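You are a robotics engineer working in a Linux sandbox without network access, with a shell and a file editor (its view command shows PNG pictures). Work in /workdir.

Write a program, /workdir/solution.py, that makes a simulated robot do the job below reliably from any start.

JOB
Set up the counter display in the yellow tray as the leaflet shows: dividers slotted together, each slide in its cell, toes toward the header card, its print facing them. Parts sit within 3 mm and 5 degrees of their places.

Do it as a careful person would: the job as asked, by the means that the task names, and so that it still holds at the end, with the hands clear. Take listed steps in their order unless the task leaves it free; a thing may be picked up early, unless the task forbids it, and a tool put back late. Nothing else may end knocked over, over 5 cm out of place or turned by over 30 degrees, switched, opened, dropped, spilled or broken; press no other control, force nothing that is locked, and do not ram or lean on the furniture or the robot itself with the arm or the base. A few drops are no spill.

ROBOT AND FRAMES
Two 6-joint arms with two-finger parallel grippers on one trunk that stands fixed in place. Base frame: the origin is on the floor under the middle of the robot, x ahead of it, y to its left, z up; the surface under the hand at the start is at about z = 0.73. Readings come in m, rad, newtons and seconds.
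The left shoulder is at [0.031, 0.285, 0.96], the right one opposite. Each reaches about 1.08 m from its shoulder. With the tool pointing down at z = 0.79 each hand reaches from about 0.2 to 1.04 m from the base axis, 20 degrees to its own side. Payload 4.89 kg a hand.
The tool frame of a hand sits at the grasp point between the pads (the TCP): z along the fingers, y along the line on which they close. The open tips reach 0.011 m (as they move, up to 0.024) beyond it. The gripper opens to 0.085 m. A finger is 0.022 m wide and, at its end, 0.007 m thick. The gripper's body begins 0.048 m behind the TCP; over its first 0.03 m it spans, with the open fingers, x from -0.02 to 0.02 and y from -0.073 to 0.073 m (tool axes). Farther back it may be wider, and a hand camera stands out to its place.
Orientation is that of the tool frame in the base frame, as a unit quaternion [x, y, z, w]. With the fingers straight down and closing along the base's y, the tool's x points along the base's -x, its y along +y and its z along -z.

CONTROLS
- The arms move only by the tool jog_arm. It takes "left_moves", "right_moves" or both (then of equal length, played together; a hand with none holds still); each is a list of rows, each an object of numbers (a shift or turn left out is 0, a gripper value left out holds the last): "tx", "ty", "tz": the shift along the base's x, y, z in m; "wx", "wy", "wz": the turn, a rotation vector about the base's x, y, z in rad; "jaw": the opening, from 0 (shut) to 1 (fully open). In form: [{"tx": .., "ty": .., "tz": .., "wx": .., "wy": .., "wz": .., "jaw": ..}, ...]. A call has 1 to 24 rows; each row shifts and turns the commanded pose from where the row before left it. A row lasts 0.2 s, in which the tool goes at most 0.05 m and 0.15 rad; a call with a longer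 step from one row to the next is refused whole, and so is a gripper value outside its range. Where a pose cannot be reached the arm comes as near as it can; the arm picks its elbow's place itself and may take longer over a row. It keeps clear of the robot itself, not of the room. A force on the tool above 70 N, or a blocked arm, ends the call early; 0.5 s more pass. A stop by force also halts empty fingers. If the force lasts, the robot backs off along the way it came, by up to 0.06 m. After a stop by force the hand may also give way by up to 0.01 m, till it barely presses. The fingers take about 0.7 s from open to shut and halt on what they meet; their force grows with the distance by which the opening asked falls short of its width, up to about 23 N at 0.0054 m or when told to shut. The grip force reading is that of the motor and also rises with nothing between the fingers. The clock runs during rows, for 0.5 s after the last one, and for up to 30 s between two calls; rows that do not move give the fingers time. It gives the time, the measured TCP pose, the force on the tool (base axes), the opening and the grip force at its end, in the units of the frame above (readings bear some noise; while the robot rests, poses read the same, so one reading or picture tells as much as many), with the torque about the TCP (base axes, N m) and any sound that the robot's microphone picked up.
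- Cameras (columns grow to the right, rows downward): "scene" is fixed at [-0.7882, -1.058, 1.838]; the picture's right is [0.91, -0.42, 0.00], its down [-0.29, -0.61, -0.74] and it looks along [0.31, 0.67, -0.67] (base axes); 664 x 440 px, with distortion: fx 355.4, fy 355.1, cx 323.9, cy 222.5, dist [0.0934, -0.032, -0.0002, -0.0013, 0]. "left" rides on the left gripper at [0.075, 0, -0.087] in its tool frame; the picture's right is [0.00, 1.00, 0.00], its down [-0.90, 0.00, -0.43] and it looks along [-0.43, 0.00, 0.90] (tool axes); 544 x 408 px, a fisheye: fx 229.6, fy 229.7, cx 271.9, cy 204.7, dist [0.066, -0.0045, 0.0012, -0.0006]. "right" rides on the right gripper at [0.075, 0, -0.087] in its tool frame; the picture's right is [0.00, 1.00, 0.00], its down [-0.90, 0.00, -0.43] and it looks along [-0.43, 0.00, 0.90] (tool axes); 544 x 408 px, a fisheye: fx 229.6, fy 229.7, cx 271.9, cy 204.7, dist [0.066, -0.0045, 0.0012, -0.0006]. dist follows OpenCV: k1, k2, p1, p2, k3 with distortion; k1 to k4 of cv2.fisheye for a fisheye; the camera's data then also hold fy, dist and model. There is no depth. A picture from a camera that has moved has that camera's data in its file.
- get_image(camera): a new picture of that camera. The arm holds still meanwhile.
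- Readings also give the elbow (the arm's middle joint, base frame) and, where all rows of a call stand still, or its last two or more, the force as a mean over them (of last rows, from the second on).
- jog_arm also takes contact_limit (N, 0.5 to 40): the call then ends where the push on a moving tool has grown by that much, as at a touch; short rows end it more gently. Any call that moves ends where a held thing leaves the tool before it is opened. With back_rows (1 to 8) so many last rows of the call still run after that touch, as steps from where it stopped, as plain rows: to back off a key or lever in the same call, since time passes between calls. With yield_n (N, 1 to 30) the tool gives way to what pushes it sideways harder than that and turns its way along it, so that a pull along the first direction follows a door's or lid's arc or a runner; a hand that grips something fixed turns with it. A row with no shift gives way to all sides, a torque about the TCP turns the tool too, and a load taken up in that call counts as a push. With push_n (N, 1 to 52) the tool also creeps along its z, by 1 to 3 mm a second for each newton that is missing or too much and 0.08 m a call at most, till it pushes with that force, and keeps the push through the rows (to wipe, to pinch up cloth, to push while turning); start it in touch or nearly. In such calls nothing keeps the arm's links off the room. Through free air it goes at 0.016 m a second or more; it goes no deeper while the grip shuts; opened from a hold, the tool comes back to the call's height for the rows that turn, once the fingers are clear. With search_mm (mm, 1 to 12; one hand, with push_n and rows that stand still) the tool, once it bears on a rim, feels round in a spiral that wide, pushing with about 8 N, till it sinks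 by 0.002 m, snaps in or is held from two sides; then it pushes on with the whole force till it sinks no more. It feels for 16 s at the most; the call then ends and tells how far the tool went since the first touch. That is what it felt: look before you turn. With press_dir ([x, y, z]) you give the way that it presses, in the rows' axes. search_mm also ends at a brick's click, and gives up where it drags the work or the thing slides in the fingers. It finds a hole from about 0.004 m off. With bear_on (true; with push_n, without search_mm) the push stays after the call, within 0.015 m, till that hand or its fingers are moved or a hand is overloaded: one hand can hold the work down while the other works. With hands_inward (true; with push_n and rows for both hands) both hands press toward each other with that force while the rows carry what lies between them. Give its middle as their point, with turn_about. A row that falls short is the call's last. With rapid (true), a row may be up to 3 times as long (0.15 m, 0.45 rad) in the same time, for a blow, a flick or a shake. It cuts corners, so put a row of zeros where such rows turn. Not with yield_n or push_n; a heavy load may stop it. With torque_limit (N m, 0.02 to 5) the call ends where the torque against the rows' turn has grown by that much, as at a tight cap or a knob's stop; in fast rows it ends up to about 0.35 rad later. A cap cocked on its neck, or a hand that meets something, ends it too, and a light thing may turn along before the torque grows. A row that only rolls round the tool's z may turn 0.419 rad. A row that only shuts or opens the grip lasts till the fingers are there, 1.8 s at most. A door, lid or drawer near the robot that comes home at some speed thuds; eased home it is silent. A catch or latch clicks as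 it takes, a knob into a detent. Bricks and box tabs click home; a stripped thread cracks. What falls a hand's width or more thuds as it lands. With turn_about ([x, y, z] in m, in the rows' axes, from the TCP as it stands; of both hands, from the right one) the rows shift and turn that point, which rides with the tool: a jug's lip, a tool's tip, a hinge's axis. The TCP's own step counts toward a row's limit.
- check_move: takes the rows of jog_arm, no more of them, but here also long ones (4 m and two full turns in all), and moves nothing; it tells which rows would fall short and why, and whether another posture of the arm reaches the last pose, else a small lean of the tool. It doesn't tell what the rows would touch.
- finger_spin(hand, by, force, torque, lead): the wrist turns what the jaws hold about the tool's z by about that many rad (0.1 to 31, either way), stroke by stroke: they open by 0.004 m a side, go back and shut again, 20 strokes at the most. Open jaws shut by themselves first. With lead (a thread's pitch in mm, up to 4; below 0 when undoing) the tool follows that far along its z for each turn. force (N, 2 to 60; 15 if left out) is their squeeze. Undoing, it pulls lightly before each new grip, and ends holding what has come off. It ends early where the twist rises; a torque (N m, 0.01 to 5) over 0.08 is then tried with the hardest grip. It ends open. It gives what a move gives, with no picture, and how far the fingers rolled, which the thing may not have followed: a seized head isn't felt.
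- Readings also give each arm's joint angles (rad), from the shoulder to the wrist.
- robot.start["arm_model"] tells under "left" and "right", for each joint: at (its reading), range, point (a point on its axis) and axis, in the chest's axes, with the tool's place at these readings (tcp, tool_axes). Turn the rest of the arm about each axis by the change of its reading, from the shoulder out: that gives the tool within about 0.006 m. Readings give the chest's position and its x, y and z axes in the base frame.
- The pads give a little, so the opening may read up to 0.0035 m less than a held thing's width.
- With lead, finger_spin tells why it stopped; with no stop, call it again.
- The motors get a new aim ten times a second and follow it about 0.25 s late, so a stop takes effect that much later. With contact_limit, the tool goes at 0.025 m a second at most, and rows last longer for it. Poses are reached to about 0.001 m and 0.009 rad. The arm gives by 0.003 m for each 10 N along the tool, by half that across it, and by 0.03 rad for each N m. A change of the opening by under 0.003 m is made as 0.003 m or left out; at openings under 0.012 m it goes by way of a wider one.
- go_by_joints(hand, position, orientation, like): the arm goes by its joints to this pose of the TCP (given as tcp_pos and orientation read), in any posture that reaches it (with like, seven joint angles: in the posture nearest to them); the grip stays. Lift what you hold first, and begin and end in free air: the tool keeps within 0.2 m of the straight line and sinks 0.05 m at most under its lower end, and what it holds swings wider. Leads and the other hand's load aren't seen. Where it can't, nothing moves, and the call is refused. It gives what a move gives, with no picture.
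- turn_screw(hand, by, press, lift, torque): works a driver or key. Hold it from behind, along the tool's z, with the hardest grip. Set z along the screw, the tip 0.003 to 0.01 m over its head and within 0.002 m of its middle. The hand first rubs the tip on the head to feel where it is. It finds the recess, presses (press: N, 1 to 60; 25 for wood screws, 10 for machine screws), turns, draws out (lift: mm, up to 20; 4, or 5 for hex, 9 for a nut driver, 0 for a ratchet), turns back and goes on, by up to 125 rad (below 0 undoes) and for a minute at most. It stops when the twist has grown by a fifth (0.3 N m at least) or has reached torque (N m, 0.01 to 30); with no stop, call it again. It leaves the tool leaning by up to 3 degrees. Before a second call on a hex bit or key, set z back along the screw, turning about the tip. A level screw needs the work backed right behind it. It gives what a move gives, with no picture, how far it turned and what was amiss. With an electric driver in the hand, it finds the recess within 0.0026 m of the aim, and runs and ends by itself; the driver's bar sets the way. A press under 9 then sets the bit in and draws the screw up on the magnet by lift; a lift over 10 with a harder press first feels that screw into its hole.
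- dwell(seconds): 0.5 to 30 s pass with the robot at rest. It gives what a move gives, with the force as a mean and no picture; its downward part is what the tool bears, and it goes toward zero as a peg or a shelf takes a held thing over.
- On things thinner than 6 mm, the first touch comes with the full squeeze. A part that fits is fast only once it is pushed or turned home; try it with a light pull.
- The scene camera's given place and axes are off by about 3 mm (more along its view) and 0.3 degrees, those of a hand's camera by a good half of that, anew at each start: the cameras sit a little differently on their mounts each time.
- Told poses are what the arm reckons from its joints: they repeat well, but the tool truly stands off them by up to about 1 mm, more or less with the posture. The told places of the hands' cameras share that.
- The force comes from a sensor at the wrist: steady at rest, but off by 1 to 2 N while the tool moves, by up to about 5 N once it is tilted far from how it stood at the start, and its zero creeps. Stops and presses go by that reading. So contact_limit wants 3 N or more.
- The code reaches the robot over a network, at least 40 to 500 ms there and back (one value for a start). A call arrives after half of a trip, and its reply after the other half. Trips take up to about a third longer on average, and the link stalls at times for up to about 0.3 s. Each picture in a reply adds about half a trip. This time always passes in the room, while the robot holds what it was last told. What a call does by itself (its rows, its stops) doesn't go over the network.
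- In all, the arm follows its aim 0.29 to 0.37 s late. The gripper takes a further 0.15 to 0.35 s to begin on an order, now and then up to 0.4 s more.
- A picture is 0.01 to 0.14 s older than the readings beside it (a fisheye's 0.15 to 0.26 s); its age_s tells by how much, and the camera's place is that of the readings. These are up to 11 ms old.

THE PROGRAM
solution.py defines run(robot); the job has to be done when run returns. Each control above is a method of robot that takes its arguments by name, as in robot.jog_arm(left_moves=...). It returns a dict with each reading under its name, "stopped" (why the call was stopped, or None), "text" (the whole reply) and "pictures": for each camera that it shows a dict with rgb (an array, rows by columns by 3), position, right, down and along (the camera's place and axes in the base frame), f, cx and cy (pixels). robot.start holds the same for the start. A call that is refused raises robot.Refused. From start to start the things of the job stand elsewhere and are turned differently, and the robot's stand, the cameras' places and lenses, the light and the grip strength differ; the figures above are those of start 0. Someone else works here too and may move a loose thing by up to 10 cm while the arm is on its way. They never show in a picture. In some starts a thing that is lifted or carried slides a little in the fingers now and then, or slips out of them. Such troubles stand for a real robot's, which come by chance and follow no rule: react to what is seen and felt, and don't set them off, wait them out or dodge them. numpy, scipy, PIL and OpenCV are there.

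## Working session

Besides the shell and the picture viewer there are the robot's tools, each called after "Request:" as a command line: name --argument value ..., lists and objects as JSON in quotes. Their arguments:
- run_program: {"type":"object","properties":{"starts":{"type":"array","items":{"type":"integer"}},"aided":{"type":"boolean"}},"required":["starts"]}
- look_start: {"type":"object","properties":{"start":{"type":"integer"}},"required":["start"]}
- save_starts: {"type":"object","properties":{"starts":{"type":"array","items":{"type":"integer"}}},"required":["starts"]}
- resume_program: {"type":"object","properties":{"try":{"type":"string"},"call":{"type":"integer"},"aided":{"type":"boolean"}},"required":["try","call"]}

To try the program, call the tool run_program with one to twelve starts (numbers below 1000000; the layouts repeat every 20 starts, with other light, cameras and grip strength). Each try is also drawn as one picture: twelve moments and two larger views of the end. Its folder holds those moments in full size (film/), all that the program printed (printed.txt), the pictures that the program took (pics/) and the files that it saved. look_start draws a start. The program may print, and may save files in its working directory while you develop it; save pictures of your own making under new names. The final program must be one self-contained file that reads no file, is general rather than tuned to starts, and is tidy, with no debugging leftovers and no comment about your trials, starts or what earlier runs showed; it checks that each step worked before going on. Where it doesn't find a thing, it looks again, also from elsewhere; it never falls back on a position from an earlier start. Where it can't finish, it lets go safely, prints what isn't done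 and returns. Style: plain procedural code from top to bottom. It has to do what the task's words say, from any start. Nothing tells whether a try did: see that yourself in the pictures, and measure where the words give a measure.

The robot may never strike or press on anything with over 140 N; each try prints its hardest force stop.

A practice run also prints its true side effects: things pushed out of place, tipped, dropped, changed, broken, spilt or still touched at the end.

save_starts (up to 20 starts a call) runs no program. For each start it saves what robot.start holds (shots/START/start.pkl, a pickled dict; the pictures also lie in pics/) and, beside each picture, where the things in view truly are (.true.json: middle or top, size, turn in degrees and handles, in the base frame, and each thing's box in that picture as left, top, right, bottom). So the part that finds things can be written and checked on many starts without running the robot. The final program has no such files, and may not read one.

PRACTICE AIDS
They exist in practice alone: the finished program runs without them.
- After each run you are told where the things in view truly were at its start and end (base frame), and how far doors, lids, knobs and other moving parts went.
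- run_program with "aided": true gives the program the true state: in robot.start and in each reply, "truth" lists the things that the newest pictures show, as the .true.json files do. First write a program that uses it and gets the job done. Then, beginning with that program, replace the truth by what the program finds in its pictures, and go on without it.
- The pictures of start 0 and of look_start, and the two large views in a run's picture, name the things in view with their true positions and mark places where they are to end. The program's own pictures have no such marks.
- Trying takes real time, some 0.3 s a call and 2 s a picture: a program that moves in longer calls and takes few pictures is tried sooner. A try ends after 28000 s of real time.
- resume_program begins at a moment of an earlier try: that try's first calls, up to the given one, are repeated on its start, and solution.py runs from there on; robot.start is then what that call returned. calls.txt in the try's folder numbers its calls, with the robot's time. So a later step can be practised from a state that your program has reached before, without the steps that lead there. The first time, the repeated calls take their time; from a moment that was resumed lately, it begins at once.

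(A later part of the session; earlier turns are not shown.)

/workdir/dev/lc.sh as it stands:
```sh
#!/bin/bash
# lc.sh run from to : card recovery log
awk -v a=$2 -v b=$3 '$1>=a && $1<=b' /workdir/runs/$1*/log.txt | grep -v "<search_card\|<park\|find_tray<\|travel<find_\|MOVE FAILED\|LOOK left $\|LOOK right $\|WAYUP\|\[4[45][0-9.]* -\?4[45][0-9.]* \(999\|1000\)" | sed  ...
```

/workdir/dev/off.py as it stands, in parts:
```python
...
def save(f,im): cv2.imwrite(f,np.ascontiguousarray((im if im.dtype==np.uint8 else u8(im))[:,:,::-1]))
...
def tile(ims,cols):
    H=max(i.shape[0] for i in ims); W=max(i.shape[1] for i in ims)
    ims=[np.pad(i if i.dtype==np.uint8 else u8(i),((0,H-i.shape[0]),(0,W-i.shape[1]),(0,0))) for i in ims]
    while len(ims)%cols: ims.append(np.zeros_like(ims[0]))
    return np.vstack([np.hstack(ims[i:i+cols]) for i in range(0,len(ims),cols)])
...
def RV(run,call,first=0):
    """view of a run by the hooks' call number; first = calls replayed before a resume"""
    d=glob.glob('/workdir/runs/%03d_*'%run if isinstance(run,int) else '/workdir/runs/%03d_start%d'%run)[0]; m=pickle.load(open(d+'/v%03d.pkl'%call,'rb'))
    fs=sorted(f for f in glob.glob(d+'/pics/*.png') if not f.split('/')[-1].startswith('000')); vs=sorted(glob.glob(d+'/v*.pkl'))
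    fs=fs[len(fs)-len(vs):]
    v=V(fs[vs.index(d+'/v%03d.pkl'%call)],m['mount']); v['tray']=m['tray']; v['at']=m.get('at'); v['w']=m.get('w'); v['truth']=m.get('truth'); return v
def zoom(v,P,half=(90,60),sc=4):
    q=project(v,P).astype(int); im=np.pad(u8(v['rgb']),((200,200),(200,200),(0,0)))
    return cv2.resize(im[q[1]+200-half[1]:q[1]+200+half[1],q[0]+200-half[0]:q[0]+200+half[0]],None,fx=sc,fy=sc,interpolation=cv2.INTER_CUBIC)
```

Request:
run_program --starts '[412,413,414,419,400,401,402,403,404,406,407,415]' --aided true

```text
start 412: the program ran to its end; ended at 1697 s after 647 calls; force stops 0; side effects: none; picture: runs/032_start412/film.png
truly, at the start (base frame, m): display tray middle [0.74, 0.089, 0.756], turned -92.0 degrees; three-slot divider middle [0.756, 0.371, 0.755], turned 6.0 degrees; one-slot divider middle [0.752, 0.408, 0.755], turned 6.0 degrees; one-slot divider middle [0.76, 0.333, 0.755], turned 6.0 degrees; one-slot divider middle [0.764, 0.295, 0.755], turned 6.0 degrees; header card middle [0.749, 0.443, 0.805], turned 6.0 degrees; blue slide middle [0.759, -0.197, 0.752], turned -90.0 degrees; blue slide middle [0.587, -0.284, 0.752], turned -94.0 degrees; pink slide middle [0.792, -0.363, 0.752], turned -87.0 degrees; pink slide middle [0.589, -0.103, 0.752], turned -92.0 degrees; orange slide middle [0.633, -0.395, 0.752], turned -92.0 degrees; orange slide middle [0.782, -0.117, 0.752], turned -92.0 degrees; green slide middle [0.576, -0.198, 0.752], turned -96.0 degrees; green slide middle [0.831, -0.282, 0.752], turned 97.0 degrees; card stand middle [0.756, 0.371, 0.741], turned -84.0 degrees
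truly, at the end (base frame, m): display tray middle [0.74, 0.086, 0.756], turned -93.0 degrees; three-slot divider middle [0.737, 0.087, 0.751], turned -93.0 degrees; one-slot divider middle [0.741, 0.153, 0.751], turned -4.0 degrees; one-slot divider middle [0.737, 0.086, 0.751], turned -3.0 degrees; one-slot divider middle [0.733, 0.019, 0.751], turned -3.0 degrees; header card middle [0.888, 0.078, 0.801], turned -94.0 degrees; blue slide middle [0.816, 0.183, 0.756], turned -94.0 degrees; blue slide middle [0.812, 0.116, 0.756], turned -94.0 degrees; pink slide middle [0.81, 0.049, 0.756], turned -95.0 degrees; pink slide middle [0.805, -0.017, 0.756], turned -94.0 degrees; orange slide middle [0.672, 0.192, 0.756], turned -95.0 degrees; orange slide middle [0.669, 0.126, 0.756], turned -95.0 degrees; green slide middle [0.663, 0.058, 0.756], turned -94.0 degrees; green slide middle [0.66, -0.01, 0.756], turned -95.0 degrees; yellow sole layer middle [0.605, 0.644, 0.745], turned -90.0 degrees; card stand middle [0.756, 0.372, 0.741], turned -85.0 degrees
120 Trying again: the left hand did not get to its place (stopped in row 8 (left hand): the held thing left the tool; the commanded pose is now the measured one).
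177 Trying again: the card could not be freed.
257 Trying again: the right hand did not get to its place (stopped in row 5 (right hand): the held thing left the tool; the commanded pose is now the measured one).
371 Trying again: the orange slide is not where it was.
387 Trying again: the right hand did not get to its place (stopped in row 5 (right hand): the held thing left the tool; the commanded pose is now the measured one).
402 Trying again: the orange slide is not where it was.
430 Trying again: the orange slide is not where it was.
441 Trying again: the orange slide is not where it was.
461 Trying again: no orange slide was found.
482 Trying again: the orange slide is not where it was.
493 Trying again: the orange slide is not where it was.
513 Trying again: no orange slide was found.
647 END real 1905 s, sim 1697 s, calls 647, looks 176

start 413: the program ran to its end; ended at 897 s after 379 calls; force stops 0; side effects: none; picture: runs/032_start413/film.png
truly, at the start (base frame, m): display tray middle [0.833, 0.092, 0.756], turned 89.0 degrees; three-slot divider middle [0.822, 0.356, 0.755], turned 4.0 degrees; one-slot divider middle [0.82, 0.394, 0.755], turned 4.0 degrees; one-slot divider middle [0.824, 0.318, 0.755], turned 4.0 degrees; one-slot divider middle [0.827, 0.28, 0.755], turned 4.0 degrees; header card middle [0.817, 0.429, 0.805], turned 4.0 degrees; blue slide middle [0.894, -0.189, 0.752], turned -91.0 degrees; blue slide middle [0.685, -0.278, 0.752], turned -93.0 degrees; pink slide middle [0.89, -0.364, 0.752], turned -96.0 degrees; pink slide middle [0.689, -0.103, 0.752], turned -84.0 degrees; orange slide middle [0.707, -0.38, 0.752], turned -59.0 degrees; orange slide middle [0.863, -0.115, 0.752], turned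 -94.0 degrees; green slide middle [0.684, -0.187, 0.752], turned -98.0 degrees; green slide middle [0.838, -0.273, 0.752], turned -94.0 degrees; card stand middle [0.822, 0.356, 0.741], turned -86.0 degrees
truly, at the end (base frame, m): display tray middle [0.827, 0.089, 0.756], turned 88.0 degrees; three-slot divider middle [0.829, 0.089, 0.751], turned -92.0 degrees; one-slot divider middle [0.827, 0.022, 0.751], turned -2.0 degrees; one-slot divider middle [0.829, 0.089, 0.751], turned -2.0 degrees; one-slot divider middle [0.832, 0.156, 0.751], turned -2.0 degrees; header card middle [0.678, 0.095, 0.801], turned 88.0 degrees; blue slide middle [0.751, -0.008, 0.756], turned 89.0 degrees; blue slide middle [0.754, 0.057, 0.756], turned 89.0 degrees; pink slide middle [0.757, 0.127, 0.756], turned 89.0 degrees; pink slide middle [0.759, 0.193, 0.756], turned 89.0 degrees; orange slide middle [0.898, -0.013, 0.756], turned 89.0 degrees; orange slide middle [0.9, 0.053, 0.756], turned 90.0 degrees; green slide middle [0.902, 0.12, 0.756], turned 88.0 degrees; green slide middle [0.905, 0.188, 0.756], turned 88.0 degrees; yellow sole layer middle [0.705, 0.644, 0.745], turned -90.0 degrees
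199 Trying again: the pink slide is not where it was.
379 END real 1044 s, sim 897 s, calls 379, looks 90

start 414: the program ran to its end; ended at 923 s after 384 calls; force stops 0; side effects: none; picture: runs/032_start414/film.png
truly, at the start (base frame, m): display tray middle [0.687, 0.132, 0.756], turned -88.0 degrees; three-slot divider middle [0.683, 0.425, 0.755], turned 3.0 degrees; one-slot divider middle [0.681, 0.463, 0.755], turned 3.0 degrees; one-slot divider middle [0.685, 0.387, 0.755], turned 3.0 degrees; one-slot divider middle [0.687, 0.349, 0.755], turned 3.0 degrees; header card middle [0.679, 0.498, 0.805], turned 3.0 degrees; blue slide middle [0.776, -0.145, 0.752], turned -93.0 degrees; blue slide middle [0.615, -0.236, 0.752], turned 93.0 degrees; pink slide middle [0.775, -0.323, 0.752], turned -73.0 degrees; pink slide middle [0.6, -0.058, 0.752], turned -88.0 degrees; orange slide middle [0.599, -0.334, 0.752], turned -96.0 degrees; orange slide middle [0.765, -0.064, 0.752], turned -88.0 degrees; green slide middle [0.588, -0.134, 0.752], turned -93.0 degrees; green slide middle [0.772, -0.223, 0.752], turned -86.0 degrees; card stand middle [0.683, 0.425, 0.741], turned -87.0 degrees; leaflet middle [1.014, -0.084, 0.863], turned -106.0 degrees
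truly, at the end (base frame, m): display tray middle [0.64, 0.138, 0.756], turned -84.0 degrees; three-slot divider middle [0.638, 0.138, 0.751], turned -84.0 degrees; one-slot divider middle [0.678, 0.284, 0.747], turned 6.0 degrees; one-slot divider middle [0.638, 0.138, 0.751], turned 6.0 degrees; one-slot divider middle [0.645, 0.071, 0.751], turned 6.0 degrees; header card middle [0.679, 0.498, 0.805], turned 3.0 degrees; blue slide middle [0.776, -0.145, 0.752], turned -93.0 degrees; blue slide middle [0.615, -0.236, 0.752], turned 93.0 degrees; pink slide middle [0.775, -0.323, 0.752], turned -73.0 degrees; pink slide middle [0.6, -0.058, 0.752], turned -88.0 degrees; orange slide middle [0.599, -0.334, 0.752], turned -96.0 degrees; orange slide middle [0.765, -0.064, 0.752], turned -88.0 degrees; green slide middle [0.588, -0.134, 0.752], turned -93.0 degrees; green slide middle [0.772, -0.223, 0.752], turned -86.0 degrees; card stand middle [0.683, 0.427, 0.741], turned -87.0 degrees; yellow sole layer middle [0.605, 0.694, 0.745], turned -90.0 degrees
118 Trying again: the left hand did not get to its place (stopped in row 10 (left hand): the held thing left the tool; the commanded pose is now the measured one).
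137 Trying again: the fingers met something beside the card.
156 Trying again: the fingers met something beside the card.
191 Trying again: the fingers met something beside the card.
208 Trying again: the fingers met something beside the card.
243 Trying again: the fallen card was not found.
278 Trying again: the fallen card was not found.
313 Trying again: the fallen card was not found.
348 Trying again: the fallen card was not found.
383 Stopped: the fallen card was not found. Not done: a long divider, keeping the tray within reach, the blue slides, the pink slides, the orange slides, the green slides, checking the slides, the header card, putting the tray back, the last check.
384 END real 1107 s, sim 923 s, calls 384, looks 141

start 419: the program ran to its end; ended at 1137 s after 426 calls; force stops 0; side effects: none; picture: runs/032_start419/film.png
truly, at the start (base frame, m): display tray middle [0.781, 0.083, 0.756], turned -89.0 degrees; three-slot divider middle [0.859, 0.372, 0.755], turned 9.0 degrees; one-slot divider middle [0.853, 0.41, 0.755], turned 9.0 degrees; one-slot divider middle [0.865, 0.335, 0.755], turned 9.0 degrees; one-slot divider middle [0.871, 0.297, 0.755], turned 9.0 degrees; header card middle [0.847, 0.444, 0.805], turned 9.0 degrees; blue slide middle [0.877, -0.201, 0.752], turned -95.0 degrees; blue slide middle [0.691, -0.278, 0.752], turned -86.0 degrees; pink slide middle [0.885, -0.36, 0.752], turned -90.0 degrees; pink slide middle [0.716, -0.118, 0.752], turned -92.0 degrees; orange slide middle [0.689, -0.375, 0.752], turned -105.0 degrees; orange slide middle [0.901, -0.12, 0.752], turned -93.0 degrees; green slide middle [0.694, -0.195, 0.752], turned -92.0 degrees; green slide middle [0.897, -0.282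, 0.752], turned -83.0 degrees; card stand middle [0.859, 0.372, 0.741], turned -81.0 degrees
truly, at the end (base frame, m): display tray middle [0.779, 0.083, 0.756], turned -91.0 degrees; three-slot divider middle [0.776, 0.083, 0.751], turned -91.0 degrees; one-slot divider middle [0.777, 0.15, 0.751], turned -1.0 degrees; one-slot divider middle [0.776, 0.083, 0.751], turned -1.0 degrees; one-slot divider middle [0.775, 0.016, 0.751], turned -1.0 degrees; header card middle [0.926, 0.08, 0.801], turned -91.0 degrees; blue slide middle [0.85, 0.184, 0.756], turned -92.0 degrees; blue slide middle [0.849, 0.116, 0.756], turned -92.0 degrees; pink slide middle [0.849, 0.048, 0.756], turned -92.0 degrees; pink slide middle [0.848, -0.018, 0.756], turned -92.0 degrees; orange slide middle [0.705, 0.185, 0.756], turned -91.0 degrees; orange slide middle [0.705, 0.118, 0.756], turned -91.0 degrees; green slide middle [0.703, 0.05, 0.756], turned -92.0 degrees; green slide middle [0.701, -0.016, 0.756], turned -91.0 degrees; yellow sole layer middle [0.705, 0.644, 0.745], turned -90.0 degrees
289 Trying again: the orange slide is not where it was.
376 Trying again: the left hand did not get to its place (stopped in row 8 (left hand): the held thing left the tool; the commanded pose is now the measured one).
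426 END real 1357 s, sim 1136 s, calls 426, looks 100

start 400: the program ran to its end; ended at 911 s after 367 calls; force stops 0; side effects: none; picture: runs/032_start400/film.png
truly, at the start (base frame, m): display tray middle [0.579, 0.034, 0.756], turned -88.0 degrees; three-slot divider middle [0.572, 0.358, 0.755], turned 18.0 degrees; one-slot divider middle [0.56, 0.394, 0.755], turned 18.0 degrees; one-slot divider middle [0.583, 0.322, 0.755], turned 18.0 degrees; one-slot divider middle [0.595, 0.286, 0.755], turned 18.0 degrees; header card middle [0.549, 0.427, 0.805], turned 18.0 degrees; blue slide middle [0.677, -0.242, 0.752], turned -93.0 degrees; blue slide middle [0.483, -0.337, 0.752], turned -92.0 degrees; pink slide middle [0.65, -0.419, 0.752], turned -90.0 degrees; pink slide middle [0.486, -0.161, 0.752], turned -85.0 degrees; orange slide middle [0.473, -0.417, 0.752], turned -86.0 degrees; orange slide middle [0.67, -0.158, 0.752], turned -87.0 degrees; green slide middle [0.494, -0.244, 0.752], turned -88.0 degrees; green slide middle [0.672, -0.324, 0.752], turned -84.0 degrees; card stand middle [0.572, 0.358, 0.741], turned -72.0 degrees; leaflet middle [0.896, -0.149, 0.863], turned -81.0 degrees
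truly, at the end (base frame, m): display tray middle [0.585, 0.039, 0.756], turned -90.0 degrees; three-slot divider middle [0.583, 0.04, 0.751], turned -90.0 degrees; one-slot divider middle [0.583, 0.106, 0.751], turned 0.0 degrees; one-slot divider middle [0.583, 0.039, 0.751], turned 0.0 degrees; one-slot divider middle [0.582, -0.028, 0.751], turned 0.0 degrees; header card middle [0.734, 0.04, 0.801], turned -90.0 degrees; blue slide middle [0.657, 0.14, 0.756], turned -91.0 degrees; blue slide middle [0.657, 0.074, 0.756], turned -92.0 degrees; pink slide middle [0.657, 0.006, 0.756], turned -91.0 degrees; pink slide middle [0.656, -0.06, 0.756], turned -92.0 degrees; orange slide middle [0.511, 0.14, 0.756], turned -91.0 degrees; orange slide middle [0.511, 0.074, 0.756], turned -92.0 degrees; green slide middle [0.511, 0.006, 0.756], turned -91.0 degrees; green slide middle [0.511, -0.06, 0.756], turned -92.0 degrees; yellow sole layer middle [0.505, 0.594, 0.745], turned -90.0 degrees; card stand middle [0.572, 0.358, 0.741], turned -72.0 degrees
166 Trying again: the slide did not enter its cell.
301 Trying again: the right hand did not get to its place (stopped in row 5 (right hand): the held thing left the tool; the commanded pose is now the measured one).
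367 END real 1035 s, sim 910 s, calls 367, looks 92

start 401: the program ran to its end; ended at 1357 s after 472 calls; force stops 0; side effects: none; picture: runs/032_start401/film.png
truly, at the start (base frame, m): display tray middle [0.672, 0.055, 0.756], turned -91.0 degrees; three-slot divider middle [0.757, 0.321, 0.755], turned -5.0 degrees; one-slot divider middle [0.76, 0.359, 0.755], turned -5.0 degrees; one-slot divider middle [0.753, 0.283, 0.755], turned -5.0 degrees; one-slot divider middle [0.75, 0.245, 0.755], turned -5.0 degrees; header card middle [0.763, 0.393, 0.805], turned -5.0 degrees; blue slide middle [0.805, -0.242, 0.752], turned -95.0 degrees; blue slide middle [0.577, -0.318, 0.752], turned -93.0 degrees; pink slide middle [0.898, -0.375, 0.752], turned -82.0 degrees; pink slide middle [0.575, -0.16, 0.752], turned -83.0 degrees; orange slide middle [0.571, -0.393, 0.752], turned -92.0 degrees; orange slide middle [0.794, -0.156, 0.752], turned -97.0 degrees; green slide middle [0.6, -0.242, 0.752], turned -93.0 degrees; green slide middle [0.728, -0.328, 0.752], turned -92.0 degrees; card stand middle [0.757, 0.321, 0.741], turned -95.0 degrees
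truly, at the end (base frame, m): display tray middle [0.673, 0.053, 0.756], turned -91.0 degrees; three-slot divider middle [0.671, 0.053, 0.751], turned -91.0 degrees; one-slot divider middle [0.672, 0.12, 0.751], turned -1.0 degrees; one-slot divider middle [0.67, 0.052, 0.751], turned -1.0 degrees; one-slot divider middle [0.669, -0.014, 0.751], turned -2.0 degrees; header card middle [0.822, 0.049, 0.801], turned -92.0 degrees; blue slide middle [0.747, 0.152, 0.756], turned -91.0 degrees; blue slide middle [0.745, 0.085, 0.756], turned -92.0 degrees; pink slide middle [0.742, 0.018, 0.756], turned -93.0 degrees; pink slide middle [0.741, -0.05, 0.756], turned -92.0 degrees; orange slide middle [0.6, 0.161, 0.756], turned -94.0 degrees; orange slide middle [0.598, 0.089, 0.756], turned -92.0 degrees; green slide middle [0.597, 0.021, 0.756], turned -93.0 degrees; green slide middle [0.595, -0.045, 0.756], turned -92.0 degrees; yellow sole layer middle [0.605, 0.594, 0.745], turned -90.0 degrees; black sole layer middle [0.605, 0.682, 0.745], turned -90.0 degrees
11 Trying again: the pictures of the tray do not agree.
71 Trying again: the left hand did not get to its place (stopped in row 9 (left hand): the held thing left the tool; the commanded pose is now the measured one).
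327 Trying again: the left hand did not get to its place (stopped in row 9 (left hand): the held thing left the tool; the commanded pose is now the measured one).
390 Trying again: the orange left slide is not seen in its place.
399 Trying again: the orange left slide is not seen in its place.
408 Trying again: the orange left slide is not seen in its place.
417 Trying again: the orange left slide is not seen in its place.
426 Trying again: the orange left slide is not seen in its place.
435 Trying again: the orange left slide is not seen in its place.
444 Trying again: the orange left slide is not seen in its place.
453 Trying again: the orange left slide is not seen in its place.
462 Trying again: the orange left slide is not seen in its place.
471 Stopped: the orange left slide is not seen in its place. Not done: the last check.
472 END real 1695 s, sim 1357 s, calls 472, looks 124

start 402: the program ran to its end; ended at 763 s after 352 calls; force stops 0; side effects: none; picture: runs/032_start402/film.png
truly, at the start (base frame, m): display tray middle [0.775, -0.012, 0.756], turned -91.0 degrees; three-slot divider middle [0.796, 0.304, 0.755], turned 27.0 degrees; one-slot divider middle [0.779, 0.337, 0.755], turned 27.0 degrees; one-slot divider middle [0.814, 0.27, 0.755], turned 27.0 degrees; one-slot divider middle [0.831, 0.236, 0.755], turned 27.0 degrees; header card middle [0.763, 0.368, 0.805], turned 27.0 degrees; blue slide middle [0.86, -0.285, 0.752], turned -88.0 degrees; blue slide middle [0.675, -0.372, 0.752], turned -84.0 degrees; pink slide middle [0.867, -0.465, 0.752], turned -97.0 degrees; pink slide middle [0.707, -0.202, 0.752], turned -88.0 degrees; orange slide middle [0.702, -0.476, 0.752], turned -103.0 degrees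; orange slide middle [0.912, -0.207, 0.752], turned -90.0 degrees; green slide middle [0.69, -0.286, 0.752], turned -95.0 degrees; green slide middle [0.903, -0.376, 0.752], turned -80.0 degrees; card stand middle [0.796, 0.304, 0.741], turned -63.0 degrees; yellow sole layer middle [0.705, 0.544, 0.745], turned -90.0 degrees
truly, at the end (base frame, m): display tray middle [0.772, -0.013, 0.756], turned -92.0 degrees; three-slot divider middle [0.77, -0.013, 0.751], turned -92.0 degrees; one-slot divider middle [0.771, 0.054, 0.751], turned -2.0 degrees; one-slot divider middle [0.77, -0.013, 0.751], turned -2.0 degrees; one-slot divider middle [0.768, -0.08, 0.751], turned -2.0 degrees; header card middle [0.921, -0.016, 0.801], turned -92.0 degrees; blue slide middle [0.847, 0.087, 0.756], turned -94.0 degrees; blue slide middle [0.845, 0.019, 0.756], turned -93.0 degrees; pink slide middle [0.843, -0.049, 0.756], turned -93.0 degrees; pink slide middle [0.841, -0.114, 0.756], turned -94.0 degrees; orange slide middle [0.701, 0.088, 0.756], turned -93.0 degrees; orange slide middle [0.698, 0.023, 0.756], turned -93.0 degrees; green slide middle [0.697, -0.044, 0.756], turned -93.0 degrees; green slide middle [0.695, -0.11, 0.756], turned -93.0 degrees; yellow sole layer middle [0.705, 0.544, 0.745], turned -90.0 degrees; black sole layer middle [0.705, 0.632, 0.745], turned -90.0 degrees
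352 END real 886 s, sim 763 s, calls 352, looks 86

start 403: the program ran to its end; ended at 780 s after 305 calls; force stops 0; side effects: none; picture: runs/032_start403/film.png
truly, at the start (base frame, m): display tray middle [0.673, -0.068, 0.756], turned -89.0 degrees; three-slot divider middle [0.811, 0.216, 0.755], turned 14.0 degrees; one-slot divider middle [0.802, 0.253, 0.755], turned 14.0 degrees; one-slot divider middle [0.82, 0.179, 0.755], turned 14.0 degrees; one-slot divider middle [0.829, 0.143, 0.755], turned 14.0 degrees; header card middle [0.794, 0.287, 0.805], turned 14.0 degrees; blue slide middle [0.786, -0.336, 0.752], turned -85.0 degrees; blue slide middle [0.588, -0.421, 0.752], turned -96.0 degrees; pink slide middle [0.838, -0.524, 0.752], turned -90.0 degrees; pink slide middle [0.599, -0.263, 0.752], turned -84.0 degrees; orange slide middle [0.574, -0.516, 0.752], turned -95.0 degrees; orange slide middle [0.769, -0.256, 0.752], turned -93.0 degrees; green slide middle [0.609, -0.342, 0.752], turned -88.0 degrees; green slide middle [0.804, -0.416, 0.752], turned -86.0 degrees; card stand middle [0.811, 0.216, 0.741], turned -76.0 degrees
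truly, at the end (base frame, m): display tray middle [0.669, -0.068, 0.756], turned -90.0 degrees; three-slot divider middle [0.667, -0.069, 0.751], turned -90.0 degrees; one-slot divider middle [0.667, -0.001, 0.751], turned 0.0 degrees; one-slot divider middle [0.666, -0.068, 0.751], turned 0.0 degrees; one-slot divider middle [0.667, -0.135, 0.751], turned 0.0 degrees; header card middle [0.817, -0.068, 0.801], turned -90.0 degrees; blue slide middle [0.74, 0.033, 0.756], turned -90.0 degrees; blue slide middle [0.74, -0.034, 0.756], turned -90.0 degrees; pink slide middle [0.741, -0.102, 0.756], turned -90.0 degrees; pink slide middle [0.74, -0.168, 0.756], turned -90.0 degrees; orange slide middle [0.594, 0.032, 0.756], turned -90.0 degrees; orange slide middle [0.594, -0.035, 0.756], turned -90.0 degrees; green slide middle [0.595, -0.103, 0.756], turned -90.0 degrees; green slide middle [0.595, -0.169, 0.756], turned -91.0 degrees; yellow sole layer middle [0.605, 0.494, 0.745], turned -90.0 degrees; black sole layer middle [0.605, 0.582, 0.745], turned -90.0 degrees
305 END real 870 s, sim 780 s, calls 305, looks 78

start 404: the program ran to its end; ended at 746 s after 320 calls; force stops 0; side effects: none; picture: runs/032_start404/film.png
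truly, at the start (base frame, m): display tray middle [0.582, 0.162, 0.756], turned -93.0 degrees; three-slot divider middle [0.658, 0.462, 0.755], turned 24.0 degrees; one-slot divider middle [0.643, 0.497, 0.755], turned 24.0 degrees; one-slot divider middle [0.674, 0.428, 0.755], turned 24.0 degrees; one-slot divider middle [0.69, 0.393, 0.755], turned 24.0 degrees; header card middle [0.628, 0.529, 0.805], turned 24.0 degrees; blue slide middle [0.675, -0.126, 0.752], turned -85.0 degrees; blue slide middle [0.488, -0.224, 0.752], turned -86.0 degrees; pink slide middle [0.707, -0.313, 0.752], turned -104.0 degrees; pink slide middle [0.479, -0.047, 0.752], turned -76.0 degrees; orange slide middle [0.536, -0.33, 0.752], turned -99.0 degrees; orange slide middle [0.664, -0.04, 0.752], turned -92.0 degrees; green slide middle [0.493, -0.145, 0.752], turned -85.0 degrees; green slide middle [0.668, -0.224, 0.752], turned -89.0 degrees; card stand middle [0.658, 0.462, 0.741], turned -66.0 degrees; leaflet middle [0.883, 0.025, 0.863], turned -87.0 degrees
truly, at the end (base frame, m): display tray middle [0.581, 0.163, 0.756], turned -93.0 degrees; three-slot divider middle [0.578, 0.163, 0.751], turned -93.0 degrees; one-slot divider middle [0.581, 0.23, 0.751], turned -3.0 degrees; one-slot divider middle [0.578, 0.164, 0.751], turned -3.0 degrees; one-slot divider middle [0.575, 0.096, 0.751], turned -3.0 degrees; header card middle [0.727, 0.155, 0.801], turned -93.0 degrees; blue slide middle [0.656, 0.261, 0.756], turned -94.0 degrees; blue slide middle [0.654, 0.195, 0.756], turned -94.0 degrees; pink slide middle [0.65, 0.127, 0.756], turned -93.0 degrees; pink slide middle [0.648, 0.06, 0.756], turned -93.0 degrees; orange slide middle [0.511, 0.268, 0.756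], turned -93.0 degrees; orange slide middle [0.507, 0.201, 0.756], turned -95.0 degrees; green slide middle [0.504, 0.133, 0.756], turned -93.0 degrees; green slide middle [0.501, 0.068, 0.756], turned -94.0 degrees; card stand middle [0.658, 0.463, 0.741], turned -66.0 degrees; yellow sole layer middle [0.505, 0.694, 0.745], turned -90.0 degrees
320 END real 882 s, sim 746 s, calls 320, looks 79

start 406: the program ran to its end; ended at 774 s after 317 calls; force stops 0; side effects: none; picture: runs/032_start406/film.png
truly, at the start (base frame, m): display tray middle [0.773, 0.041, 0.756], turned -85.0 degrees; three-slot divider middle [0.762, 0.364, 0.755], turned -7.0 degrees; one-slot divider middle [0.767, 0.402, 0.755], turned -7.0 degrees; one-slot divider middle [0.757, 0.326, 0.755], turned -7.0 degrees; one-slot divider middle [0.752, 0.289, 0.755], turned -7.0 degrees; header card middle [0.771, 0.436, 0.805], turned -7.0 degrees; blue slide middle [0.857, -0.247, 0.752], turned -84.0 degrees; blue slide middle [0.684, -0.322, 0.752], turned -84.0 degrees; pink slide middle [0.915, -0.448, 0.752], turned 83.0 degrees; pink slide middle [0.696, -0.157, 0.752], turned -87.0 degrees; orange slide middle [0.696, -0.408, 0.752], turned -85.0 degrees; orange slide middle [0.87, -0.158, 0.752], turned -87.0 degrees; green slide middle [0.696, -0.234, 0.752], turned -88.0 degrees; green slide middle [0.858, -0.347, 0.752], turned -90.0 degrees; card stand middle [0.762, 0.364, 0.741], turned -97.0 degrees; leaflet middle [1.095, -0.171, 0.863], turned -98.0 degrees
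truly, at the end (base frame, m): display tray middle [0.77, 0.045, 0.756], turned -85.0 degrees; three-slot divider middle [0.768, 0.044, 0.751], turned -86.0 degrees; one-slot divider middle [0.763, 0.112, 0.751], turned 5.0 degrees; one-slot divider middle [0.768, 0.045, 0.751], turned 5.0 degrees; one-slot divider middle [0.774, -0.022, 0.751], turned 5.0 degrees; header card middle [0.919, 0.055, 0.801], turned -85.0 degrees; blue slide middle [0.833, 0.151, 0.756], turned -86.0 degrees; blue slide middle [0.839, 0.085, 0.756], turned -86.0 degrees; pink slide middle [0.844, 0.016, 0.756], turned -85.0 degrees; pink slide middle [0.849, -0.049, 0.756], turned -87.0 degrees; orange slide middle [0.688, 0.139, 0.756], turned -85.0 degrees; orange slide middle [0.694, 0.072, 0.756], turned -86.0 degrees; green slide middle [0.698, 0.005, 0.756], turned -85.0 degrees; green slide middle [0.703, -0.062, 0.756], turned -86.0 degrees; yellow sole layer middle [0.705, 0.594, 0.745], turned -90.0 degrees; card stand middle [0.763, 0.37, 0.741], turned -97.0 degrees
317 END real 881 s, sim 774 s, calls 317, looks 81

start 407: the program ran to its end; ended at 872 s after 395 calls; force stops 0; side effects: none; picture: runs/032_start407/film.png
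truly, at the start (base frame, m): display tray middle [0.705, 0.001, 0.756], turned -82.0 degrees; three-slot divider middle [0.695, 0.291, 0.755], turned 8.0 degrees; one-slot divider middle [0.69, 0.329, 0.755], turned 8.0 degrees; one-slot divider middle [0.701, 0.254, 0.755], turned 8.0 degrees; one-slot divider middle [0.706, 0.216, 0.755], turned 8.0 degrees; header card middle [0.686, 0.364, 0.805], turned 8.0 degrees; blue slide middle [0.79, -0.298, 0.752], turned -89.0 degrees; blue slide middle [0.617, -0.377, 0.752], turned -89.0 degrees; pink slide middle [0.794, -0.468, 0.752], turned 80.0 degrees; pink slide middle [0.597, -0.202, 0.752], turned -88.0 degrees; orange slide middle [0.602, -0.472, 0.752], turned -95.0 degrees; orange slide middle [0.755, -0.209, 0.752], turned -94.0 degrees; green slide middle [0.592, -0.286, 0.752], turned -95.0 degrees; green slide middle [0.801, -0.371, 0.752], turned -91.0 degrees; card stand middle [0.695, 0.291, 0.741], turned -82.0 degrees
truly, at the end (base frame, m): display tray middle [0.706, 0.001, 0.756], turned -83.0 degrees; three-slot divider middle [0.703, 0.001, 0.751], turned -83.0 degrees; one-slot divider middle [0.695, 0.068, 0.751], turned 7.0 degrees; one-slot divider middle [0.704, 0.001, 0.751], turned 7.0 degrees; one-slot divider middle [0.712, -0.065, 0.751], turned 7.0 degrees; header card middle [0.853, 0.02, 0.801], turned -83.0 degrees; blue slide middle [0.764, 0.111, 0.756], turned -84.0 degrees; blue slide middle [0.773, 0.044, 0.756], turned -84.0 degrees; pink slide middle [0.781, -0.023, 0.756], turned -82.0 degrees; pink slide middle [0.789, -0.089, 0.756], turned -84.0 degrees; orange slide middle [0.62, 0.093, 0.756], turned -82.0 degrees; orange slide middle [0.628, 0.026, 0.756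], turned -83.0 degrees; green slide middle [0.636, -0.041, 0.756], turned -82.0 degrees; green slide middle [0.645, -0.106, 0.756], turned -83.0 degrees; yellow sole layer middle [0.605, 0.544, 0.745], turned -90.0 degrees; black sole layer middle [0.605, 0.632, 0.745], turned -90.0 degrees
33 Trying again: the left hand did not get to its place (stopped in row 5 (left hand): the held thing left the tool; the commanded pose is now the measured one).
178 Trying again: the blue slide is not where it was.
198 Trying again: no blue slide was found.
395 END real 1038 s, sim 872 s, calls 395, looks 103

start 415: the program ran to its end; ended at 770 s after 324 calls; force stops 0; side effects: none; picture: runs/032_start415/film.png
truly, at the start (base frame, m): display tray middle [0.669, -0.058, 0.756], turned -86.0 degrees; three-slot divider middle [0.754, 0.234, 0.755], turned 16.0 degrees; one-slot divider middle [0.743, 0.271, 0.755], turned 16.0 degrees; one-slot divider middle [0.764, 0.198, 0.755], turned 16.0 degrees; one-slot divider middle [0.775, 0.161, 0.755], turned 16.0 degrees; header card middle [0.734, 0.304, 0.805], turned 16.0 degrees; blue slide middle [0.798, -0.367, 0.752], turned -87.0 degrees; blue slide middle [0.605, -0.431, 0.752], turned -93.0 degrees; pink slide middle [0.878, -0.554, 0.752], turned 79.0 degrees; pink slide middle [0.6, -0.258, 0.752], turned -88.0 degrees; orange slide middle [0.57, -0.534, 0.752], turned -93.0 degrees; orange slide middle [0.797, -0.26, 0.752], turned -88.0 degrees; green slide middle [0.636, -0.354, 0.752], turned -90.0 degrees; green slide middle [0.787, -0.461, 0.752], turned -84.0 degrees; card stand middle [0.754, 0.234, 0.741], turned -74.0 degrees
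truly, at the end (base frame, m): display tray middle [0.668, -0.059, 0.756], turned -86.0 degrees; three-slot divider middle [0.666, -0.059, 0.751], turned -86.0 degrees; one-slot divider middle [0.661, 0.008, 0.751], turned 4.0 degrees; one-slot divider middle [0.665, -0.06, 0.751], turned 4.0 degrees; one-slot divider middle [0.67, -0.126, 0.751], turned 4.0 degrees; header card middle [0.814, -0.049, 0.801], turned -86.0 degrees; blue slide middle [0.732, 0.046, 0.756], turned -87.0 degrees; blue slide middle [0.738, -0.02, 0.756], turned -87.0 degrees; pink slide middle [0.742, -0.087, 0.756], turned -86.0 degrees; pink slide middle [0.746, -0.154, 0.756], turned -86.0 degrees; orange slide middle [0.588, 0.037, 0.756], turned -87.0 degrees; orange slide middle [0.592, -0.03, 0.756], turned -88.0 degrees; green slide middle [0.597, -0.096, 0.756], turned -87.0 degrees; green slide middle [0.601, -0.163, 0.756], turned -86.0 degrees; yellow sole layer middle [0.605, 0.494, 0.745], turned -90.0 degrees; black sole layer middle [0.605, 0.582, 0.745], turned -90.0 degrees
258 Trying again: the right hand did not get to its place (stopped in row 7 (right hand): the held thing left the tool; the commanded pose is now the measured one).
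324 END real 870 s, sim 770 s, calls 324, looks 84
```

```bash
cd /workdir; ls runs/032_start414 | grep -v "^[vw][0-9]"; dev/lc.sh 032_start414 115 243 | cut -c1-170 | head -80
```

```text
calls.txt
film
film.png
log.txt
pics
printed.txt
solution.py
115  270 feel: l [543.0 459.4 780.0] h2.7 F[0.8, 0.4, 1.6] w15.9 g0.0 
116  272 grasp: l [543.0 459.4 780.0] h2.7 F[1.1, -0.1, 1.3] w2.7 g36.6 
117  275 lift_card: l [543.0 459.5 840.7] h2.7 F[0.5, 0.2, 0.6] w2.7 g37.0 
118  277 insert_card: l [539.6 196.3 840.9] h2.4 F[1.2, 0.2, 1.2] w0.0 g32.2 STOP row 10 the held thing left the tool
118  277 PRINT Trying again: the left hand did not get to its place (row 10 the held thing left the tool
132  306 best_of: CARD [656.9 293.4 760.0] y2.6 p0.9 r93.0 sh0.54
132  306 best_of: CARD [665.3 286.7 774.9] y2.5 p1.0 r-46.6 sh0.59
132  306 best_of: CARD [675.9 281.8 750.0] y2.5 p0.5 r23.1 sh0.71
134  321 travel: l [744.1 288.1 919.8] h-87.2 F[-0.2, -0.2, 0.4] w0.0 g33.8 
136  328 reach_for_card: l [746.4 288.6 800.2] h-87.6 F[0.4, -0.1, 0.3] w0.0 g33.6 
137  330 feel: l [746.4 288.4 787.1] h-87.6 F[-0.2, -0.4, 1.3] w0.0 g32.0 STOP row 8 force
137  330 PRINT Trying again: the fingers met something beside the card.
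151  360 best_of: CARD [676.9 293.6 756.6] y2.5 p0.9 r-92.2 sh0.55
151  360 best_of: CARD [676.3 279.9 751.2] y2.8 p1.2 r18.7 sh0.80
151  360 best_of: CARD [679.3 281.0 745.8] y1.9 p0.7 r32.2 sh0.80
153  375 travel: l [680.9 285.2 920.4] h-88.1 F[-0.5, 0.0, 0.1] w0.0 g32.6 
155  382 reach_for_card: l [677.9 285.2 797.5] h-88.1 F[-0.2, 0.0, 0.4] w0.0 g32.8 
156  384 feel: l [679.1 285.3 787.3] h-88.1 F[-0.1, -0.4, 1.3] w0.0 g31.4 STOP row 7 force
156  384 PRINT Trying again: the fingers met something beside the card.
170  414 best_of: CARD [681.1 291.7 759.1] y3.5 p2.1 r-92.0 sh0.51
170  414 best_of: CARD [663.2 289.3 774.4] y2.9 p0.5 r-64.2 sh0.60
170  414 best_of: CARD [679.8 278.7 747.9] y2.5 p0.1 r12.4 sh0.80
172  429 travel: l [548.8 269.9 920.6] h-87.4 F[-0.1, 0.1, -0.2] w0.0 g34.0 
173  434 reach_for_card: l [550.5 270.0 822.6] h-87.4 F[-0.4, 0.0, 0.2] w0.0 g33.5 
174  438 feel: l [551.2 269.8 793.6] h-87.9 F[0.0, -0.5, 0.9] w0.0 g33.4 STOP row 17 force
175  442 draw_card_out: l [486.7 266.6 793.3] h-87.9 F[1.2, 0.4, 6.5] w0.0 g32.0 
176  445 draw_card_out: l [486.0 266.6 831.6] h-87.9 F[-0.3, -0.1, -0.2] w0.0 g33.8 
179  453 find_fallen_card: LOOK left display[0.64, 0.138, 0.756] y-84 t0 three-s[0.638, 0.138, 0.751] y-84 t0 one-slo[0.678, 0.284, 0.747] y6 t0 one-slo[0.638, 0.138, 0.7
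187  463 best_of: CARD [651.1 72.3 751.0] y5.9 p0.1 r0.3 sh0.70
187  463 best_of: CARD [642.3 72.2 745.2] y5.9 r11.5 sh0.89
187  463 best_of: CARD [640.8 75.7 749.1] y6.2 p-0.1 r9.3 sh0.91
188  474 travel: l [508.9 59.0 919.9] h6.1 F[0.0, 0.3, 0.0] w18.0 g0.0 
190  480 reach_for_card: l [509.0 59.6 805.0] h6.1 F[-0.4, 0.4, 0.3] w18.0 g0.0 
191  482 feel: l [508.9 59.6 793.5] h6.1 F[-0.5, 0.2, 1.4] w18.0 g0.0 STOP row 8 force
191  482 PRINT Trying again: the fingers met something beside the card.
205  512 best_of: CARD [686.8 -13.2 740.4] y5.4 p-0.6 r-121.4 sh0.42
205  512 best_of: CARD [652.5 -9.8 766.8] y5.8 p0.1 r-74.2 sh0.58
205  512 best_of: CARD [650.8 -8.8 763.4] y5.8 r-61.6 sh0.60
206  524 travel: l [621.2 -38.9 920.6] h5.8 F[-0.6, -1.2, 2.3] w45.2 g0.1 
207  529 reach_for_card: l [621.5 -38.4 812.4] h5.8 F[-0.4, -1.1, 2.7] w45.2 g0.0 
208  532 feel: l [620.4 -30.7 796.8] h5.8 F[-0.5, -1.1, 2.9] w45.2 g0.1 STOP row 12 force
208  532 PRINT Trying again: the fingers met something beside the card.
222  561 best_of: CARD [637.6 -9.2 734.4] y5.7 p-0.2 r37.6 sh0.50
222  561 best_of: CARD [659.6 -15.4 743.5] y5.7 p-0.1 r52.6 sh0.50
222  561 best_of: CARD [653.5 -9.7 768.1] y5.7 p0.2 r-78.3 sh0.58
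233  584 best_of: CARD [834.6 -176.2 751.1] y53.0 p-6.1 r72.5 sh0.49
233  584 best_of: CARD [555.5 -78.3 741.1] y45.6 p-22.7 r25.2 sh0.29
233  584 best_of: CARD [514.4 -117.7 747.2] y90.4 p0.7 r-73.4 sh0.46
243  605 best_of: CARD [570.4 70.3 749.3] y-7.5 p-13.7 r21.2 sh0.39
243  605 best_of: CARD [735.1 -98.9 746.7] y-7.2 p7.7 r100.6 sh0.34
243  605 best_of: CARD [754.1 -102.1 747.8] y-7.3 p3.5 r88.4 sh0.39
243  605 PRINT Trying again: the fallen card was not found.
```

```bash
cd /workdir; grep "LOOK" runs/032_start414/log.txt | awk '$1>=115 && $1<=135' | cut -c1-260; cat > /tmp/a.py <<'E'
exec(open('/workdir/dev/off.py').read())
ims=[]
for c in (124,126,128,130,132,179):
    v=RV((32,414),c); ims.append(zoom(v,np.array([0.68,0.285,0.745]),(130,80),2))
save('/tmp/a.png',tile(ims,3))
E
python3 /tmp/a.py; cat src/c_cards.py
```

```text
121  286 find_tray<start_afresh: LOOK left one-slo[0.679, 0.278, 0.747] y3 t10
124  295 find_fallen_card<retake_card: LOOK left 
126  298 find_fallen_card<retake_card: LOOK left 
128  301 find_fallen_card<retake_card: LOOK left 
130  303 find_fallen_card<retake_card: LOOK left 
132  306 find_fallen_card<retake_card: LOOK left 


# ---------------------------------------------------------------- the cards and their stand

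def top_model(half, y=0.0, z=DIVIDER_HIGH):
    """The white upper edge of a divider."""
    return np.concatenate([edge((-half, y + side * CARD / 2, z), (half, y + side * CARD / 2, z), -side * Y, WHITE)
                           for side in (1, -1)])


def print_model():
    """The border of the blue field in the header card's print; its lower edge is a wave."""
    y, half, top = -CARD / 2, 0.129, 0.1307
    wave = [(x, y, 0.0524 + 0.0054 * np.cos((x - 0.0222) / 0.0137)) for x in np.linspace(-0.125, 0.125, 51)]
    edges = [edge(a, b, -Z, YELLOW) for a, b in zip(wave, wave[1:])]
    edges += [edge((side * half, y, 0.06), (side * half, y, top - 0.003), side * X, BROWN, 0.003) for side in (1, -1)]
    return np.concatenate([*edges, edge((0.004 - half, y, top), (half - 0.004, y, top), Z, BROWN)])


def card_model(kind):
    """The outline that a card and its slots, or its print, show to a camera."""
    half, high = LENGTH[kind] / 2, HIGH[kind]

    def outline(view, frame):
        camera = placed(inverse(frame), view["pose"][:3, 3])
        if kind == "header" and camera[1] < -0.04:
            return print_model()
        near = np.sign(camera[1]) * CARD / 2
        edges = []
        for z, out in ((0, -1), (high, 1)):
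            y = -near if (camera[2] - z) * out > 0 else near
            edges.append(edge((0.004 - half, y, z), (half - 0.004, y, z), -out * Z, ANY))
        for end in (half, -half):
            y = -near if (camera[0] - end) * end > 0 else near
            edges.append(edge((end, y, 0.003), (end, y, high - 0.003), -X * np.sign(end), ANY, 0.003))
        low, top = NOTCH_Z[kind] - 0.0055, NOTCH_Z[kind] + 0.0055
        for slot in NOTCHES[kind]:
            for side in (1, -1):
                x = slot + side * SLOT / 2
                y = -near if (camera[0] - x) * side < 0 else near
                edges.append(edge((x, y, low), (x, y, top), -side * X, YELLOW, 0.002))
        return np.concatenate(edges)

    return outline


def stand_model(slots):
    """The stand with dividers in these slots."""
    tops = [top_model(0.1, y, STAND_BASE + DIVIDER_HIGH) for y in slots]

    def outline(view, frame):
        x, y, z = placed(inverse(frame), view["pose"][:3, 3])
        low = 0 if y < -STAND_Y else STAND_BASE
        edges = [edge((-0.08, -STAND_Y, low), (0.08, -STAND_Y, low), Y, BROWN, 0.004)]
        for side in (1, -1):
            out, high = max(STAND_END, key=lambda corner: (corner[0] - side * x) / (z - corner[1]))
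            edges += [edge((side * out, slot + 0.01, high), (side * out, slot + 0.028, high), -side * X, BROWN, 0.003)
                      for slot in STAND_SLOTS]
        return np.concatenate(edges + tops)

    return outline


def print_colour(rgb):
    """Where a picture has the dark blue of the header card's print."""
    hue, saturation = hue_and_saturation(rgb)
    return (hue > 205) & (hue < 245) & (saturation > 0.3) & (rgb[..., 1] < 0.5)


def shows_print(view, header):
    """Whether the print of the header card is seen at this place."""
    rgb, clear, _ = plan_view(view, header @ pose((0, 0, 0.09), roll=90), 0.12, 0.025, 0.002)
    in_front = placed(inverse(header), view["pose"][:3, 3])[1] < 0
    return in_front and np.sum(print_colour(rgb) & clear) > 0.3 * max(clear.sum(), 600)


def in_stand(slot):
    return pose((0, slot, STAND_BASE))


def search_stand(view, slots):
    """The pose of the stand, with the header card and with dividers in these slots, or None."""
    cell, size = 0.004, 81
    below = view["pose"][:2, 3] + 0.2 * view["pose"][:2, 2]
    rgb, clear, points = plan_view(view, pose((*below, TABLE + STAND_BASE + DIVIDER_HIGH)), 0.4, 0.4, cell)
    hue, saturation = hue_and_saturation(plan_view(view, pose((*below, TABLE + STAND_RAIL)), 0.4, 0.4, cell)[0])
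    brown = np.float32((hue > 15) & (hue < 42) & (saturation > 0.25) & (saturation < 0.7) & clear)
    ridge = cv2.morphologyEx(rgb[..., 2], cv2.MORPH_TOPHAT, np.ones((5, 5), np.uint8))
    ridge = cv2.GaussianBlur(np.clip(ridge / 0.2, 0, 1) * cv2.dilate(brown, np.ones((7, 7), np.uint8)), (0, 0), 0.8)
    x, y = (np.indices((size, size)) - size // 2) * cell
    guesses = []
    for yaw in range(0, 180, 4):
        along, across, _ = np.moveaxis(placed(pose(yaw=-yaw), np.dstack([x, y, 0 * x])), -1, 0)
        inside = (np.abs(along) < STAND_X) & (np.abs(across) < 0.085)
        around = (np.abs(along) < 0.13) & (np.abs(across) < 0.11) & ~inside
        filled = cv2.filter2D(brown, -1, np.float32(inside / inside.sum() - 0.5 * around / around.sum()))
        for turn in (1, -1):
            lines = (np.abs(along) < 0.09) & (np.abs(turn * across[..., None] - slots) < cell * 0.7).any(axis=-1)
            score = filled + cv2.filter2D(ridge, -1, np.float32(lines / max(lines.sum(), 1)))
            best = np.unravel_index(np.argmax(score), score.shape)
            guesses.append((score[best], yaw + 90 - 90 * turn, *points[best][:2]))
    starts = [pose((x, y, TABLE), yaw) @ pose(slip * Y) for _, yaw, x, y in sorted(guesses)
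              for slip in (0, 0.015, -0.038, 0.038)]
    starts = [start for start in starts if shows_print(view, start @ in_stand(HEADER_SLOT))][-40:]
    frame, share = best_of(fit_pose([view], start, stand_model(slots), flat(0.015, 4), (10, 6, 3, 2))
                           for start in starts)
    return frame if share > 0.65 else None


def notch_depth(view, card):
    """How much darker a divider's upper edge is where the three-slot one has its outer slots."""
    spots = np.array([[(side * CELL_Y + x, 0, DIVIDER_HIGH) for x in (-0.018, -0.001, 0.001, 0.018)]
                      for side in (1, -1)])
    white = sample(view["rgb"], project(view, placed(card, spots)))[..., 2]
    return np.mean(white[:, [0, 3]]) - np.mean(white[:, [1, 2]])


def seated(view, kind, place):
    """Whether a card is seen standing at this place, at its full depth."""
    if kind == "header":
        card, share = fit_pose([view], place, card_model(kind), [0.002, 0, 0.005, 1, 2, 0])
        return share > 0.6 and np.abs(card - place)[:3, 3].max() < 0.003 and abs(card[2, 0]) < 0.02
    far = -np.sign(placed(inverse(place), view["pose"][:3, 3])[1]) * CARD / 2
    lifts = np.arange(-20, 21) * 0.0005
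    for side in (1, -1):
        spots = [[(side * x, far, DIVIDER_HIGH + lift) for x in np.linspace(0.02, 0.11, 30)] for lift in lifts]
        rgb = sample(view["rgb"], project(view, placed(place, spots)))
        yellow = np.median(rgb @ YELLOW / (rgb @ LIGHT + 0.01), axis=1)
        rise = yellow[8:] - yellow[:-8]
        if rise.max() < 0.15 or not -0.002 < lifts[4 + np.argmax(rise)] < 0.004:
            return False
    return True


def upside_evidence(view, kind, card):
    """How clearly a picture shows the card's slots, or its print, where this pose has them."""
    toward = placed(inverse(card), view["pose"][:3, 3]) - HIGH[kind] / 2 * Z
    square_on = toward[1] / np.linalg.norm(toward)
    if kind == "header":
        rgb = plan_view(view, card @ pose(HIGH[kind] / 2 * Z, roll=90), 0.12, 0.06, 0.002)[0]
        return square_on * (0.15 - print_colour(rgb).mean())
    x, z = np.meshgrid(np.arange(-10, 11) * 0.001, NOTCH_Z[kind] + np.arange(-4, 5) * 0.001)
    depths = []
    for notch in NOTCHES[kind]:
        spots = np.dstack([notch + x, 0 * x + np.sign(square_on) * CARD / 2, z])
        row = sample(view["rgb"], project(view, placed(card, spots))).mean(axis=0)
        depths.append(np.linalg.norm(row[7:-7] - (row[1:8] + row[13:-1]) / 2, axis=1).max())
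    return abs(square_on) * np.mean(depths)


def right_way_up(views, kind, card):
    """The card's pose, turned over about its length if the pictures say so. In doubt its upper edge is the top."""
    return max((card, card @ pose(HIGH[kind] * Z, roll=180)),
               key=lambda way: 0.02 * way[2, 2] + np.mean([upside_evidence(view, kind, way) for view in views]))


def card_masks(view, kind):
    """How near each pixel is to an edge, and whether it has a colour of this card's faces."""
    smooth = np.uint8(np.clip(200 * cv2.GaussianBlur(view["rgb"], (0, 0), 0.8), 0, 255))
    distance = cv2.distanceTransform(255 - cv2.Canny(smooth, 18, 36), cv2.DIST_L2, 3)
    hue, saturation = hue_and_saturation(view["rgb"])
    warm = (hue > 22) & (hue < 44)
    face = (saturation < 0.2) | warm & (saturation < 0.45)
    if kind == "header":
        face = print_colour(view["rgb"]) | warm & (saturation > 0.2) & (saturation < 0.62)
    return np.float32(np.dstack([np.exp(-distance ** 2 / 4), face]) * view["clear"][..., None])


def search_card(views, kind, near, others):
    """The pose and agreement of a fallen card that lies, however rolled, roughly along the x of a frame on the table.
    Straight lines that all pictures show are tried as one of its long edges. The other cards are passed over."""
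    masks = [card_masks(view, kind) for view in views]

    def shown(points):
        return np.mean([sample(mask, project(view, points)) for view, mask in zip(views, masks)], axis=0)

    def edge_points(x):
        y, z = np.meshgrid(np.arange(-0.22, 0.22, 0.001), np.arange(0, 0.16, 0.001))
        points = placed(near, np.dstack([0 * y + x, y, z]))
        score = cv2.GaussianBlur(shown(points)[..., 0], (0, 0), 0.8)
        peak = score == cv2.dilate(score, np.ones((7, 5), np.uint8))
        return points[peak][np.argsort(-score[peak])[:90]]

    ends = [np.concatenate([edge_points(side * x) for x in (0.05, 0.09)]) for side in (-1, 1)]
    starts, stops = np.repeat(ends[0], len(ends[1]), axis=0), np.tile(ends[1], (len(ends[0]), 1))
    ways = (stops - starts) / np.linalg.norm(stops - starts, axis=1, keepdims=True)
    middles = starts + ways * np.sum((near[:3, 3] - starts) * ways, axis=1, keepdims=True)
    middles, ways = middles[ways @ near[:3, 0] > 0.8], ways[ways @ near[:3, 0] > 0.8]
    lines = middles[:, None] + np.linspace(-0.11, 0.11, 15)[:, None] * ways[:, None]
    score = shown(lines)[..., 0].mean(axis=1)
    guesses = []
    for _ in range(60):
        best = np.argmax(score)
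        score[np.abs(lines - lines[best]).max(axis=(1, 2)) < 0.005] = 0
        yaw, pitch = np.degrees([np.arctan2(ways[best, 1], ways[best, 0]), -np.arcsin(ways[best, 2])])
        frames = [pose(middles[best], yaw, pitch, roll) for roll in np.arange(0, 360, 0.1 / HIGH[kind])]
        spots = [(x, 0, part * HIGH[kind]) for part in (0, 1, 0.3, 0.7) for x in np.linspace(-0.24, 0.24, 81)]
        seen = shown(np.array([placed(frame, spots) for frame in frames])).reshape(len(frames), 4, 81, 2)
        along = seen[:, :2, :, 0].sum(axis=1) + (seen[:, 2:, :, 1] - seen[:, 2:, :, 0] / 2).sum(axis=1)
        total = cv2.blur(along, (int(LENGTH[kind] / 0.006) | 1, 1), borderType=cv2.BORDER_CONSTANT)
        roll, x = np.unravel_index(np.argmax(total), total.shape)
        guesses.append((total[roll, x], frames[roll] @ pose(spots[x])))

    def borrowed(card):
        """How many of a card's long edges are those of other cards, or the shadows at their feet."""
        rims = placed(card, [[(x, 0, z) for x in (-0.1, 0.1)] for z in (0, HIGH[kind])])
        _, y, z = np.moveaxis([placed(inverse(other), rims) for other in others], -1, 0)
        return np.sum(np.any(np.all(np.abs(y) < np.where(z < 0.01, 0.016, 0.006), axis=2), axis=0))

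    guesses = [card for _, card in sorted(guesses, key=lambda guess: -guess[0]) if borrowed(card) < 2]
    spread = [0.01, 0.003, 0.003, 6, 1, 1]
    fits = [fit_pose(views, right_way_up(views, kind, card), card_model(kind), spread, (8, 4, 3, 2))
            for card in guesses[:8]]
    return best_of((card, share - 0.2 * borrowed(card) ** 2) for card, share in fits)
```

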